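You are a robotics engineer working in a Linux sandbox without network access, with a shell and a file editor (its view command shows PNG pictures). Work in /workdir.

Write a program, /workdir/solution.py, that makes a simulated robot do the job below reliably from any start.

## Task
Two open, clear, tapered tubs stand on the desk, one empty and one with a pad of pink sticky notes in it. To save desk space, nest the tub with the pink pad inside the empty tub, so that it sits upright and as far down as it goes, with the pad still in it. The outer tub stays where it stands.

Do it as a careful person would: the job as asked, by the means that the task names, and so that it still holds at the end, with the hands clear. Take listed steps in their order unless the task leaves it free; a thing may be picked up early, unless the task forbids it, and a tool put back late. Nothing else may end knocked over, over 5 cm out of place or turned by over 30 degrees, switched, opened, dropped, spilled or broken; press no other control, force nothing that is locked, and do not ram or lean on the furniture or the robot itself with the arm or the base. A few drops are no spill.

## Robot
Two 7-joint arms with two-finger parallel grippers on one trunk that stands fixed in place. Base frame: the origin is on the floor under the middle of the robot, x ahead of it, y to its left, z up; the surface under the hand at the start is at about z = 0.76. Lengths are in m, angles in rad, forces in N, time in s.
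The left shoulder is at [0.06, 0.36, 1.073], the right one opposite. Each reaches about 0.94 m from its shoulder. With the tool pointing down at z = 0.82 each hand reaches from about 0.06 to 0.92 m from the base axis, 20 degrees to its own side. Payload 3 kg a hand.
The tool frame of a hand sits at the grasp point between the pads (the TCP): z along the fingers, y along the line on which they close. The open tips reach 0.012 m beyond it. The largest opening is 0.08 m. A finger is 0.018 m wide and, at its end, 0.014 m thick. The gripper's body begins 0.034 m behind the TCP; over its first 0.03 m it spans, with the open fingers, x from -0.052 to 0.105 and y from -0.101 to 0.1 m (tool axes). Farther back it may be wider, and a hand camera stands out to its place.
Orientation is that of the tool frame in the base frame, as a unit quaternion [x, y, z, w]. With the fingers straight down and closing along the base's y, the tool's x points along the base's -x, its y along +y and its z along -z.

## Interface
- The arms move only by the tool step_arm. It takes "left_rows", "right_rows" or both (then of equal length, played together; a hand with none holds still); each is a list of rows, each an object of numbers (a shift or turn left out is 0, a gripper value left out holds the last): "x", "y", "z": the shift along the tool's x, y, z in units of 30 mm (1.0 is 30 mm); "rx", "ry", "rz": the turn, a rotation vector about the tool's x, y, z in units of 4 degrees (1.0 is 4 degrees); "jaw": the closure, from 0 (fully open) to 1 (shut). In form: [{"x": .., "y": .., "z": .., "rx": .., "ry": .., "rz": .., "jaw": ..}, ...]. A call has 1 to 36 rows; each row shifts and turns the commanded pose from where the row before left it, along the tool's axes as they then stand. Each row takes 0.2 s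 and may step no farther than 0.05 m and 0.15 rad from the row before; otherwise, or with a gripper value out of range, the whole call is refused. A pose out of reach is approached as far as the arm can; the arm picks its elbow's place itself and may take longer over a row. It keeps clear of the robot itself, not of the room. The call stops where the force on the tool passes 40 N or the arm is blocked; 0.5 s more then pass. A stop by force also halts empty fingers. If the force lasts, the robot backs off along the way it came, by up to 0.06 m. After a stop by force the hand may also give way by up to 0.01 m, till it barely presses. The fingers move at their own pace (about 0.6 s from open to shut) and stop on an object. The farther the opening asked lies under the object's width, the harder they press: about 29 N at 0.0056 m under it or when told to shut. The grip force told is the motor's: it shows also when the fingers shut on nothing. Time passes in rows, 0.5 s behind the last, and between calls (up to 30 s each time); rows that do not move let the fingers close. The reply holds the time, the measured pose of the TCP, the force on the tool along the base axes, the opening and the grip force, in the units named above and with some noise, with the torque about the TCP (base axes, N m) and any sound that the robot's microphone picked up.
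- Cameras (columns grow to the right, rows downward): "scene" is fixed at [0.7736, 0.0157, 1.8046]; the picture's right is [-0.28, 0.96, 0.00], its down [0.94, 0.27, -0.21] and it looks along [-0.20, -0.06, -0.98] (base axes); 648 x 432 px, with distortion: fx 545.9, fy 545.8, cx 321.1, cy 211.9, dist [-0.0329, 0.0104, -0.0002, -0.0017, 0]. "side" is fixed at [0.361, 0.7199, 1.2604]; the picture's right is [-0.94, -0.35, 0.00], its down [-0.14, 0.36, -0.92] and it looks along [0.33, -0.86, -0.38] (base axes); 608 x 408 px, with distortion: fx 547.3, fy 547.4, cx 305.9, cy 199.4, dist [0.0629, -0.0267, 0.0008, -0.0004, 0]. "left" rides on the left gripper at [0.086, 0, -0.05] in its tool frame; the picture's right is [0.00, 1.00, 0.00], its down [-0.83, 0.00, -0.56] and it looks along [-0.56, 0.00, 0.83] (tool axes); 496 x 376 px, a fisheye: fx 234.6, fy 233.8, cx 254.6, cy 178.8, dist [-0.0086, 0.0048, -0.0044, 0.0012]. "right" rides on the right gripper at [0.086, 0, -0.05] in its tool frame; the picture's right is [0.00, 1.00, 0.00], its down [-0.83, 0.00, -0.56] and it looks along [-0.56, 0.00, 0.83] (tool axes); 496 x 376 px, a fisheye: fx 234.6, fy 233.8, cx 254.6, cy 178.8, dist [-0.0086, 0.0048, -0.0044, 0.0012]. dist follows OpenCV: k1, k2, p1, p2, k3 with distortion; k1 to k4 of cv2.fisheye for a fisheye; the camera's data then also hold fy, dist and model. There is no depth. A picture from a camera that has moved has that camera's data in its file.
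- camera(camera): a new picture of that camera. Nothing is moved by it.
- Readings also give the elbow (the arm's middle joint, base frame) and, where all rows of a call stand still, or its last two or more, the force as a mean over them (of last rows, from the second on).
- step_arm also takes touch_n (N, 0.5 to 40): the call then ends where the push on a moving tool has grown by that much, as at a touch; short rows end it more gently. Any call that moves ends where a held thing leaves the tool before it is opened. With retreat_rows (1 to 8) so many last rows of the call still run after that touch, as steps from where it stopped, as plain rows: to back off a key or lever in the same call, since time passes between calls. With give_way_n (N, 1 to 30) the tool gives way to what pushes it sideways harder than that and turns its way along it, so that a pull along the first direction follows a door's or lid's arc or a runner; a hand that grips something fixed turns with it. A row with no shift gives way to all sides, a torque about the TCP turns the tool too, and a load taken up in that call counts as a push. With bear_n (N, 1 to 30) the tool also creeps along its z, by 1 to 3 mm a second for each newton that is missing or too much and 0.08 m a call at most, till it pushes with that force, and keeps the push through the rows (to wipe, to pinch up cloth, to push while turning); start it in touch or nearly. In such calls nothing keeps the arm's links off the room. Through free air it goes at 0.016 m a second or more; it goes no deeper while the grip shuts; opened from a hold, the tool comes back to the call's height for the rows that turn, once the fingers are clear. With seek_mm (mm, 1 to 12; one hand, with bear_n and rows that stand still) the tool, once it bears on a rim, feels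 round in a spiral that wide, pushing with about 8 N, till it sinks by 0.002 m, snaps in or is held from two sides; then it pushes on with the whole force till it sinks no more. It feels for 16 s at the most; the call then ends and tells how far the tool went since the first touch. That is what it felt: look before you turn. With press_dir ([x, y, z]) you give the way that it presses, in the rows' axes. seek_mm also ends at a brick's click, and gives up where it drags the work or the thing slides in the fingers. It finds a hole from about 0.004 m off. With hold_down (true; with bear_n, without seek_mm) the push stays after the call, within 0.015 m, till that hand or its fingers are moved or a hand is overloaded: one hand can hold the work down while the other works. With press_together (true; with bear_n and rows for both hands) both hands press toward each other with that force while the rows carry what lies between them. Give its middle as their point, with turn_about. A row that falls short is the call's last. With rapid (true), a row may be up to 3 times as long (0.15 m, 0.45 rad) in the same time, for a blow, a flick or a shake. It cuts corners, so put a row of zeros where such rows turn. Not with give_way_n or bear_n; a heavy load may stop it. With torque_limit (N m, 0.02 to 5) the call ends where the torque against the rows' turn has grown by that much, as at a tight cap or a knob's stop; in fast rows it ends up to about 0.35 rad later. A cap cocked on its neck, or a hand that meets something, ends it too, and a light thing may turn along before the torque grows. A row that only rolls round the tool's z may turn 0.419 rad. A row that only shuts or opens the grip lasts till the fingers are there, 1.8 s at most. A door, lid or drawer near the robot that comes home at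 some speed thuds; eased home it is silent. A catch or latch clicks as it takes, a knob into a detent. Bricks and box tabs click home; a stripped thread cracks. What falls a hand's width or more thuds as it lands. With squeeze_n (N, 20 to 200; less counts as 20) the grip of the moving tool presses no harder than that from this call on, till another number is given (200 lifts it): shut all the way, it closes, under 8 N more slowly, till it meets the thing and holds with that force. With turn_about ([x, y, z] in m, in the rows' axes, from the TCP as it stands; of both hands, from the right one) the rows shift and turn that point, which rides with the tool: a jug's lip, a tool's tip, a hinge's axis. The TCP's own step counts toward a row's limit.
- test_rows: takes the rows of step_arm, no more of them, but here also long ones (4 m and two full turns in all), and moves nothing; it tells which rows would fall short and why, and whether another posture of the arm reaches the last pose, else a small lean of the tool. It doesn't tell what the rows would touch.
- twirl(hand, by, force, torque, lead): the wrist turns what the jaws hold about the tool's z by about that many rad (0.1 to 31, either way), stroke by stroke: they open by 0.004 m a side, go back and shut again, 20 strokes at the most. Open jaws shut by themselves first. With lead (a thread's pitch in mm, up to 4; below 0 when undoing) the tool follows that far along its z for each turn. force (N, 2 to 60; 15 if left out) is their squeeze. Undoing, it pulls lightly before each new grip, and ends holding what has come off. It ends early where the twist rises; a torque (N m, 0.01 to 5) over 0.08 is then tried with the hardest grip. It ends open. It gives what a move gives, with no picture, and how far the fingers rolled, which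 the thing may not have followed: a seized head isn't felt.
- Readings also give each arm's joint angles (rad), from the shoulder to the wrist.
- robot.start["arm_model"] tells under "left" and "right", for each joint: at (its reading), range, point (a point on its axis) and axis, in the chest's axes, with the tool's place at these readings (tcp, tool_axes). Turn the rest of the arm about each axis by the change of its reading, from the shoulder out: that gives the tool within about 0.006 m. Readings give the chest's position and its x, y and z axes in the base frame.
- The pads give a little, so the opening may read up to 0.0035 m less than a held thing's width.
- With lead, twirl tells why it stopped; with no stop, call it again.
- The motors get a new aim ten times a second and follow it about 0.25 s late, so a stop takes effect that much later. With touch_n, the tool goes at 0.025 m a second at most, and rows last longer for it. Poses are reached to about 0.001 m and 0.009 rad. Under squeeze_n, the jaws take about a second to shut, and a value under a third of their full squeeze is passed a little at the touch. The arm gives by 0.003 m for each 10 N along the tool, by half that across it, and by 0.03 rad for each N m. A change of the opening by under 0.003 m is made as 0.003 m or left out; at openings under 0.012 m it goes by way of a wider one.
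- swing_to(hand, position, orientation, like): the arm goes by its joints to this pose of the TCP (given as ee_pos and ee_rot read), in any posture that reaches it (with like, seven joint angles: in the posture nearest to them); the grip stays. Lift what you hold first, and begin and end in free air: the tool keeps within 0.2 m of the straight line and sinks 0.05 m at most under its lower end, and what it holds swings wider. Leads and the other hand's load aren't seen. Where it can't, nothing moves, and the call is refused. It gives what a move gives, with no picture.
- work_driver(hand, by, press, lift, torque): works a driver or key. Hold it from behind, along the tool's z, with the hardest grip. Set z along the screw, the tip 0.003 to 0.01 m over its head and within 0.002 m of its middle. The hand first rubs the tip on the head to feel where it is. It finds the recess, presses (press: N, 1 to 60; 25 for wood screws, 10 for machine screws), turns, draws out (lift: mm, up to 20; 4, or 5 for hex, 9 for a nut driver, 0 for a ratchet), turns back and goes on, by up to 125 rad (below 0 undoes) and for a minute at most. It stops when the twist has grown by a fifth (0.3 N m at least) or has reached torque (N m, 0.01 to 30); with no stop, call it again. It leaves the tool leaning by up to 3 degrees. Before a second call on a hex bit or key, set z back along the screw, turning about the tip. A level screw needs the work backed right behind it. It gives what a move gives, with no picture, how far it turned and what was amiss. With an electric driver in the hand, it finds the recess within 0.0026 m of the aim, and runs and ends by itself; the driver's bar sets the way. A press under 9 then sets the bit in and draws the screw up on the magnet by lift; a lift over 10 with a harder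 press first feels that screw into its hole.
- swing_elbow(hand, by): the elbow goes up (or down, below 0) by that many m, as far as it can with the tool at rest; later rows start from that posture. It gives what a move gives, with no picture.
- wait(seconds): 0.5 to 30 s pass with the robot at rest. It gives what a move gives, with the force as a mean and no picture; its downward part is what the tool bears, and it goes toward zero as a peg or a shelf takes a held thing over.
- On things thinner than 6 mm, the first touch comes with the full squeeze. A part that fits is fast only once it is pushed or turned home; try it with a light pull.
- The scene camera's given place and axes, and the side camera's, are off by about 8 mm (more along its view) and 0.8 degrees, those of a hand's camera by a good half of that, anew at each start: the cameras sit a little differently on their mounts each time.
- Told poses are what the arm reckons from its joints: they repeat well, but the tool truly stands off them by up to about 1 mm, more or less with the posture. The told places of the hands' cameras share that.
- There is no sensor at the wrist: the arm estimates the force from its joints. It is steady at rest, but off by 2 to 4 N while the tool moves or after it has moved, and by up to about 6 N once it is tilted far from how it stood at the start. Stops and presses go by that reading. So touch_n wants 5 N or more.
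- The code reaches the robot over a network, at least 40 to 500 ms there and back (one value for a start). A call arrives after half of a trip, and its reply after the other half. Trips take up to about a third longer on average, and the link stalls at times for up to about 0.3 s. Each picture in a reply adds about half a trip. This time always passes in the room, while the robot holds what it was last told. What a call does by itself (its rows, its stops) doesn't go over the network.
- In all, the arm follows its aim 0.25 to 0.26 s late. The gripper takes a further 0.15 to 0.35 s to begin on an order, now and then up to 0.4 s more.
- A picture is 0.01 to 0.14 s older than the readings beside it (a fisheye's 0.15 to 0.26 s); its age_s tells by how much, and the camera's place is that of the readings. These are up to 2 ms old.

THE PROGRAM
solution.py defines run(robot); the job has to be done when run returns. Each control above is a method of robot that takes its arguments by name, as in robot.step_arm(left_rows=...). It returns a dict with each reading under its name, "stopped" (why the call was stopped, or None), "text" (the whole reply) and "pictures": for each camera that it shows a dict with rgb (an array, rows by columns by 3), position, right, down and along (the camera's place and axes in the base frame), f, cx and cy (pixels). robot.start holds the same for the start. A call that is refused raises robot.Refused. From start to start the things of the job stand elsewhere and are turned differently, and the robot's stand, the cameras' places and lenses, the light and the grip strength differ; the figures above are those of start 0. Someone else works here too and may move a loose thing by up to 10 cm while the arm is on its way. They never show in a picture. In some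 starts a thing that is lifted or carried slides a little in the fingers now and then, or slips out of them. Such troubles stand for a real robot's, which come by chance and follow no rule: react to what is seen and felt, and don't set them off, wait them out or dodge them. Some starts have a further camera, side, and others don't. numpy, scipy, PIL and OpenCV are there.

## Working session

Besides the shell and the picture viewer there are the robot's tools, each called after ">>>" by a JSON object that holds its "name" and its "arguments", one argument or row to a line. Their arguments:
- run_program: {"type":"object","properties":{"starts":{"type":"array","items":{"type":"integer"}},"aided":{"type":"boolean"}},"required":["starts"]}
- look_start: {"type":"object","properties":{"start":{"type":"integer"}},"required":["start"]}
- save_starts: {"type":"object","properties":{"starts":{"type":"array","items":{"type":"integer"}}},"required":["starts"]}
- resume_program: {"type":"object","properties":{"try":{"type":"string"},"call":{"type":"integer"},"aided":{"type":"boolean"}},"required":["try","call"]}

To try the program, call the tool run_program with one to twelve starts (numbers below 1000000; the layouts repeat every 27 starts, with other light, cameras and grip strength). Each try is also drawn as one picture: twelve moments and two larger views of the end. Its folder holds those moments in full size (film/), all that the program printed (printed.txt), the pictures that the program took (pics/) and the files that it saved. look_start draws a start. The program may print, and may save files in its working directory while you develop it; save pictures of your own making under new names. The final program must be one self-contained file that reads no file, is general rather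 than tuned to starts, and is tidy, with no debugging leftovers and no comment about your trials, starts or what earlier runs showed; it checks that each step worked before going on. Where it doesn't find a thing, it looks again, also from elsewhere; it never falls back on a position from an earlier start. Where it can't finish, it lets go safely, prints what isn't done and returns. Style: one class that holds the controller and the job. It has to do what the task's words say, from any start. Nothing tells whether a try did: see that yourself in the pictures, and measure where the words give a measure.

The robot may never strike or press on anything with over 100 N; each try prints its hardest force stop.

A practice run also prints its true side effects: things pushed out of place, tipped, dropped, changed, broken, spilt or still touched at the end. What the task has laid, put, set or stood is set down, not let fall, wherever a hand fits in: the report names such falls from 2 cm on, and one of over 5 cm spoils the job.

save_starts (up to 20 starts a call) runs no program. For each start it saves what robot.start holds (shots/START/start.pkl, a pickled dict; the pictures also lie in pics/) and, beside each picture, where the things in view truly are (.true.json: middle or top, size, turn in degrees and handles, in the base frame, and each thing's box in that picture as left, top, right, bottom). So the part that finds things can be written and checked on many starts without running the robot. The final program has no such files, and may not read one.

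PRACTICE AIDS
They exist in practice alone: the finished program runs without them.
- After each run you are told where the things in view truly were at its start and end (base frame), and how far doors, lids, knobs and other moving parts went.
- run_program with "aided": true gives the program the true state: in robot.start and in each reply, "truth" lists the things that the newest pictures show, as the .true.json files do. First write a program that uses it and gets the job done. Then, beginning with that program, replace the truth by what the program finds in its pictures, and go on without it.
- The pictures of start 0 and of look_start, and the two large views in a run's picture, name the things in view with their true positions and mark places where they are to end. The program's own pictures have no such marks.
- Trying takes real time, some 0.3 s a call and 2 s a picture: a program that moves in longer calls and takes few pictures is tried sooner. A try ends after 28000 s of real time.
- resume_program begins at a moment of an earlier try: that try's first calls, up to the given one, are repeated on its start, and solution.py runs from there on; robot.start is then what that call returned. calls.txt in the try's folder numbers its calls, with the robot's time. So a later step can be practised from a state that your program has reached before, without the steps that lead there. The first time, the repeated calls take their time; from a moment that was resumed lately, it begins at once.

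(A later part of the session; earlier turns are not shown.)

View /workdir/last.png

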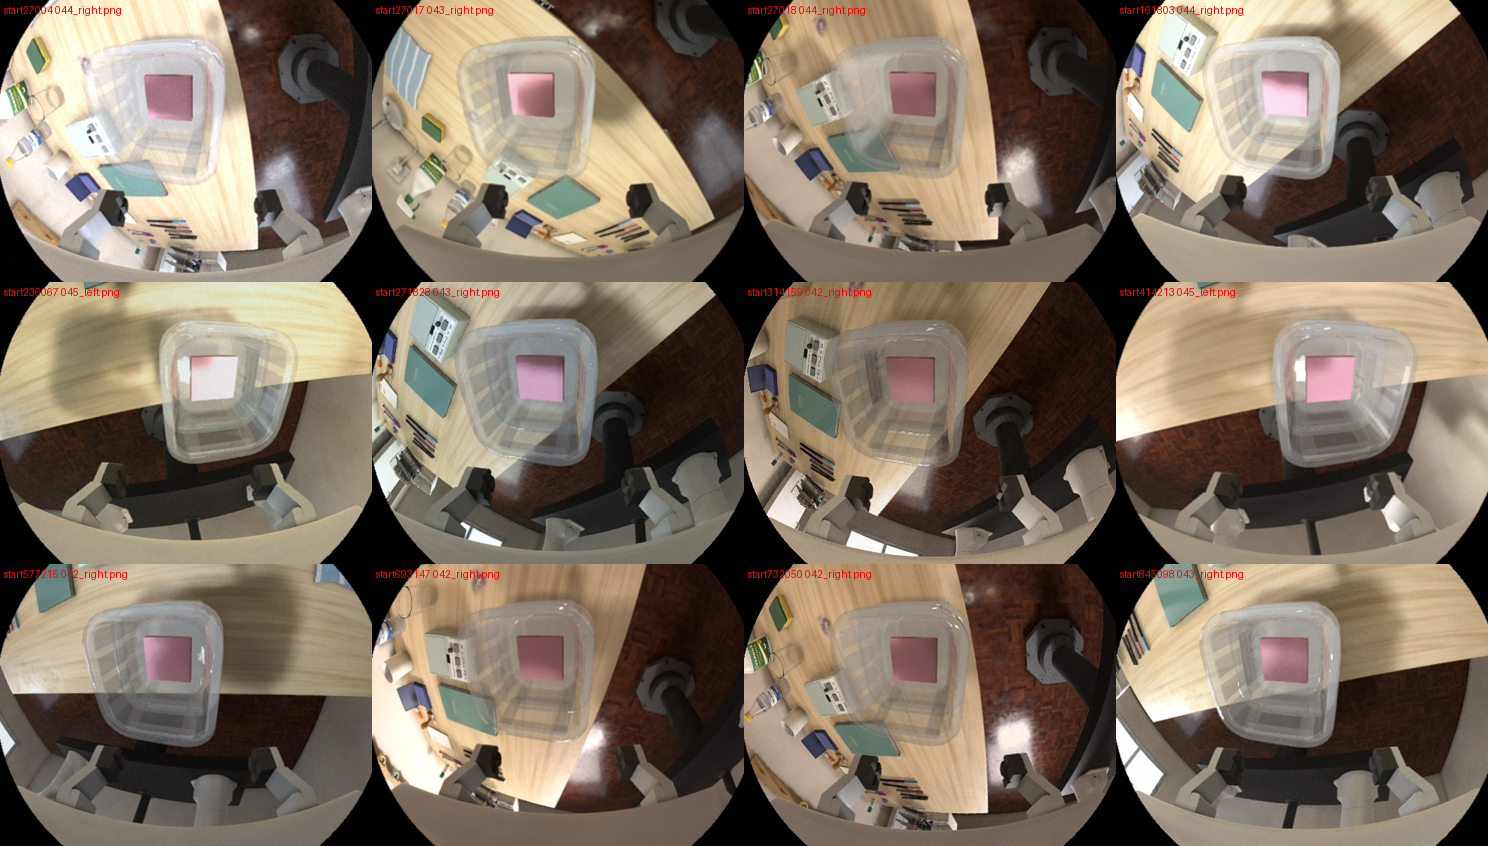

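View /workdir/shift.png

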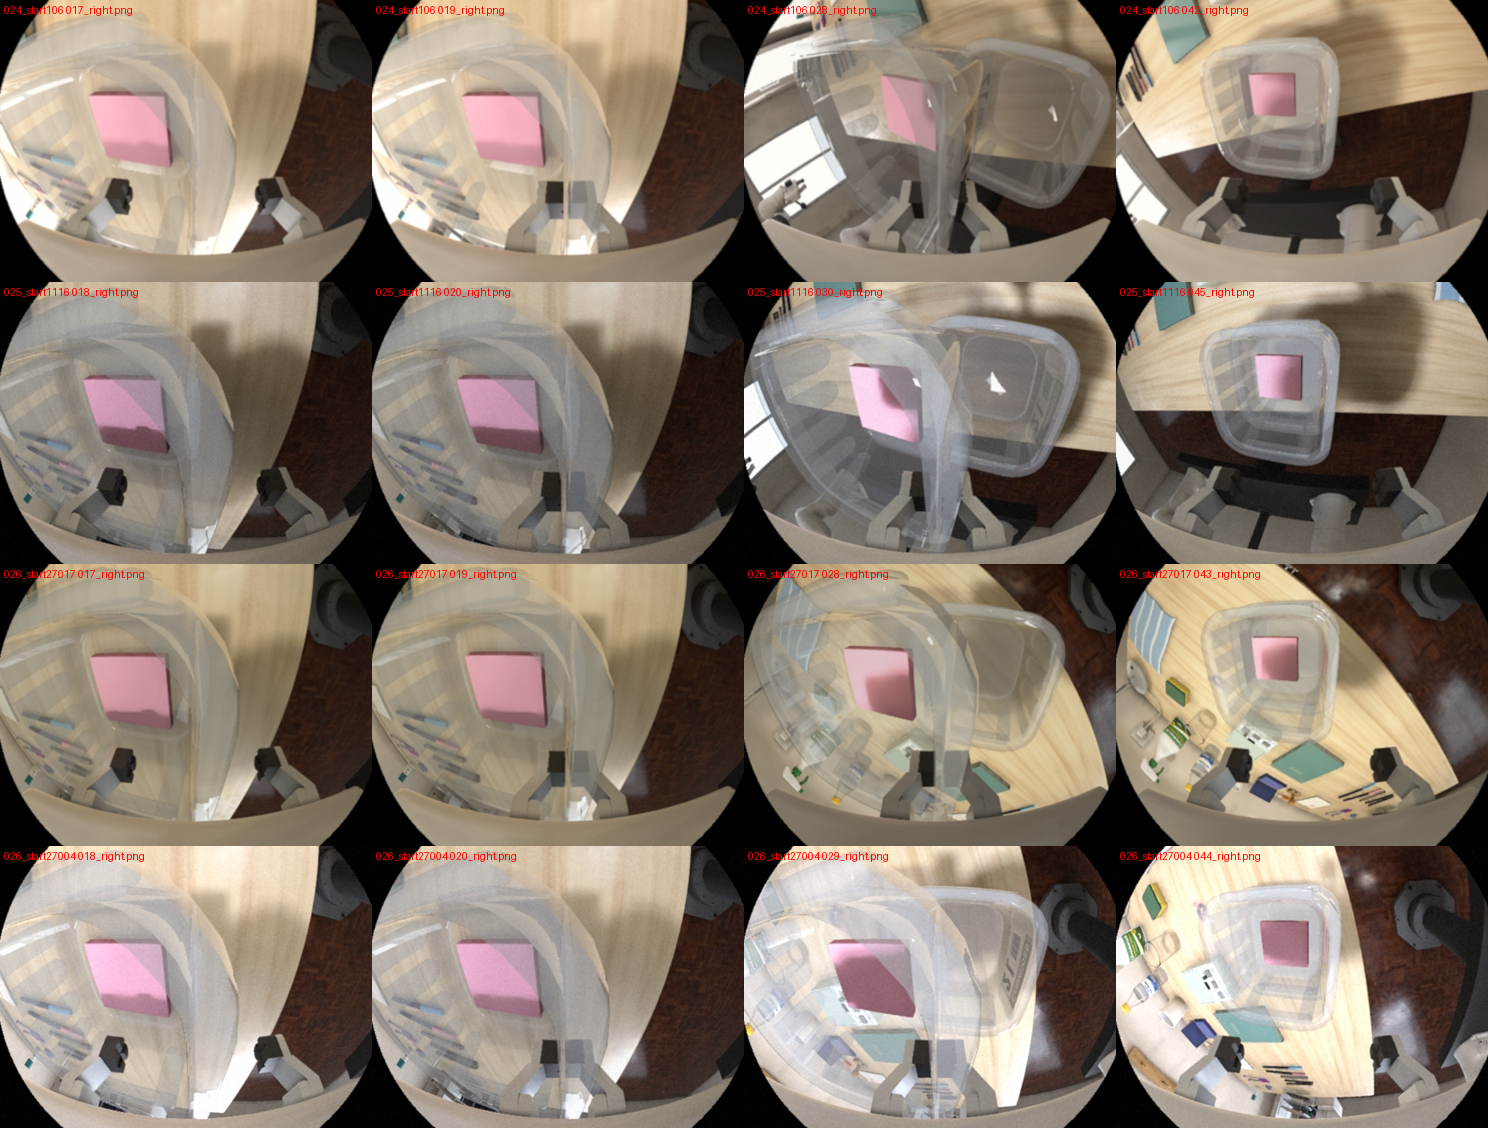

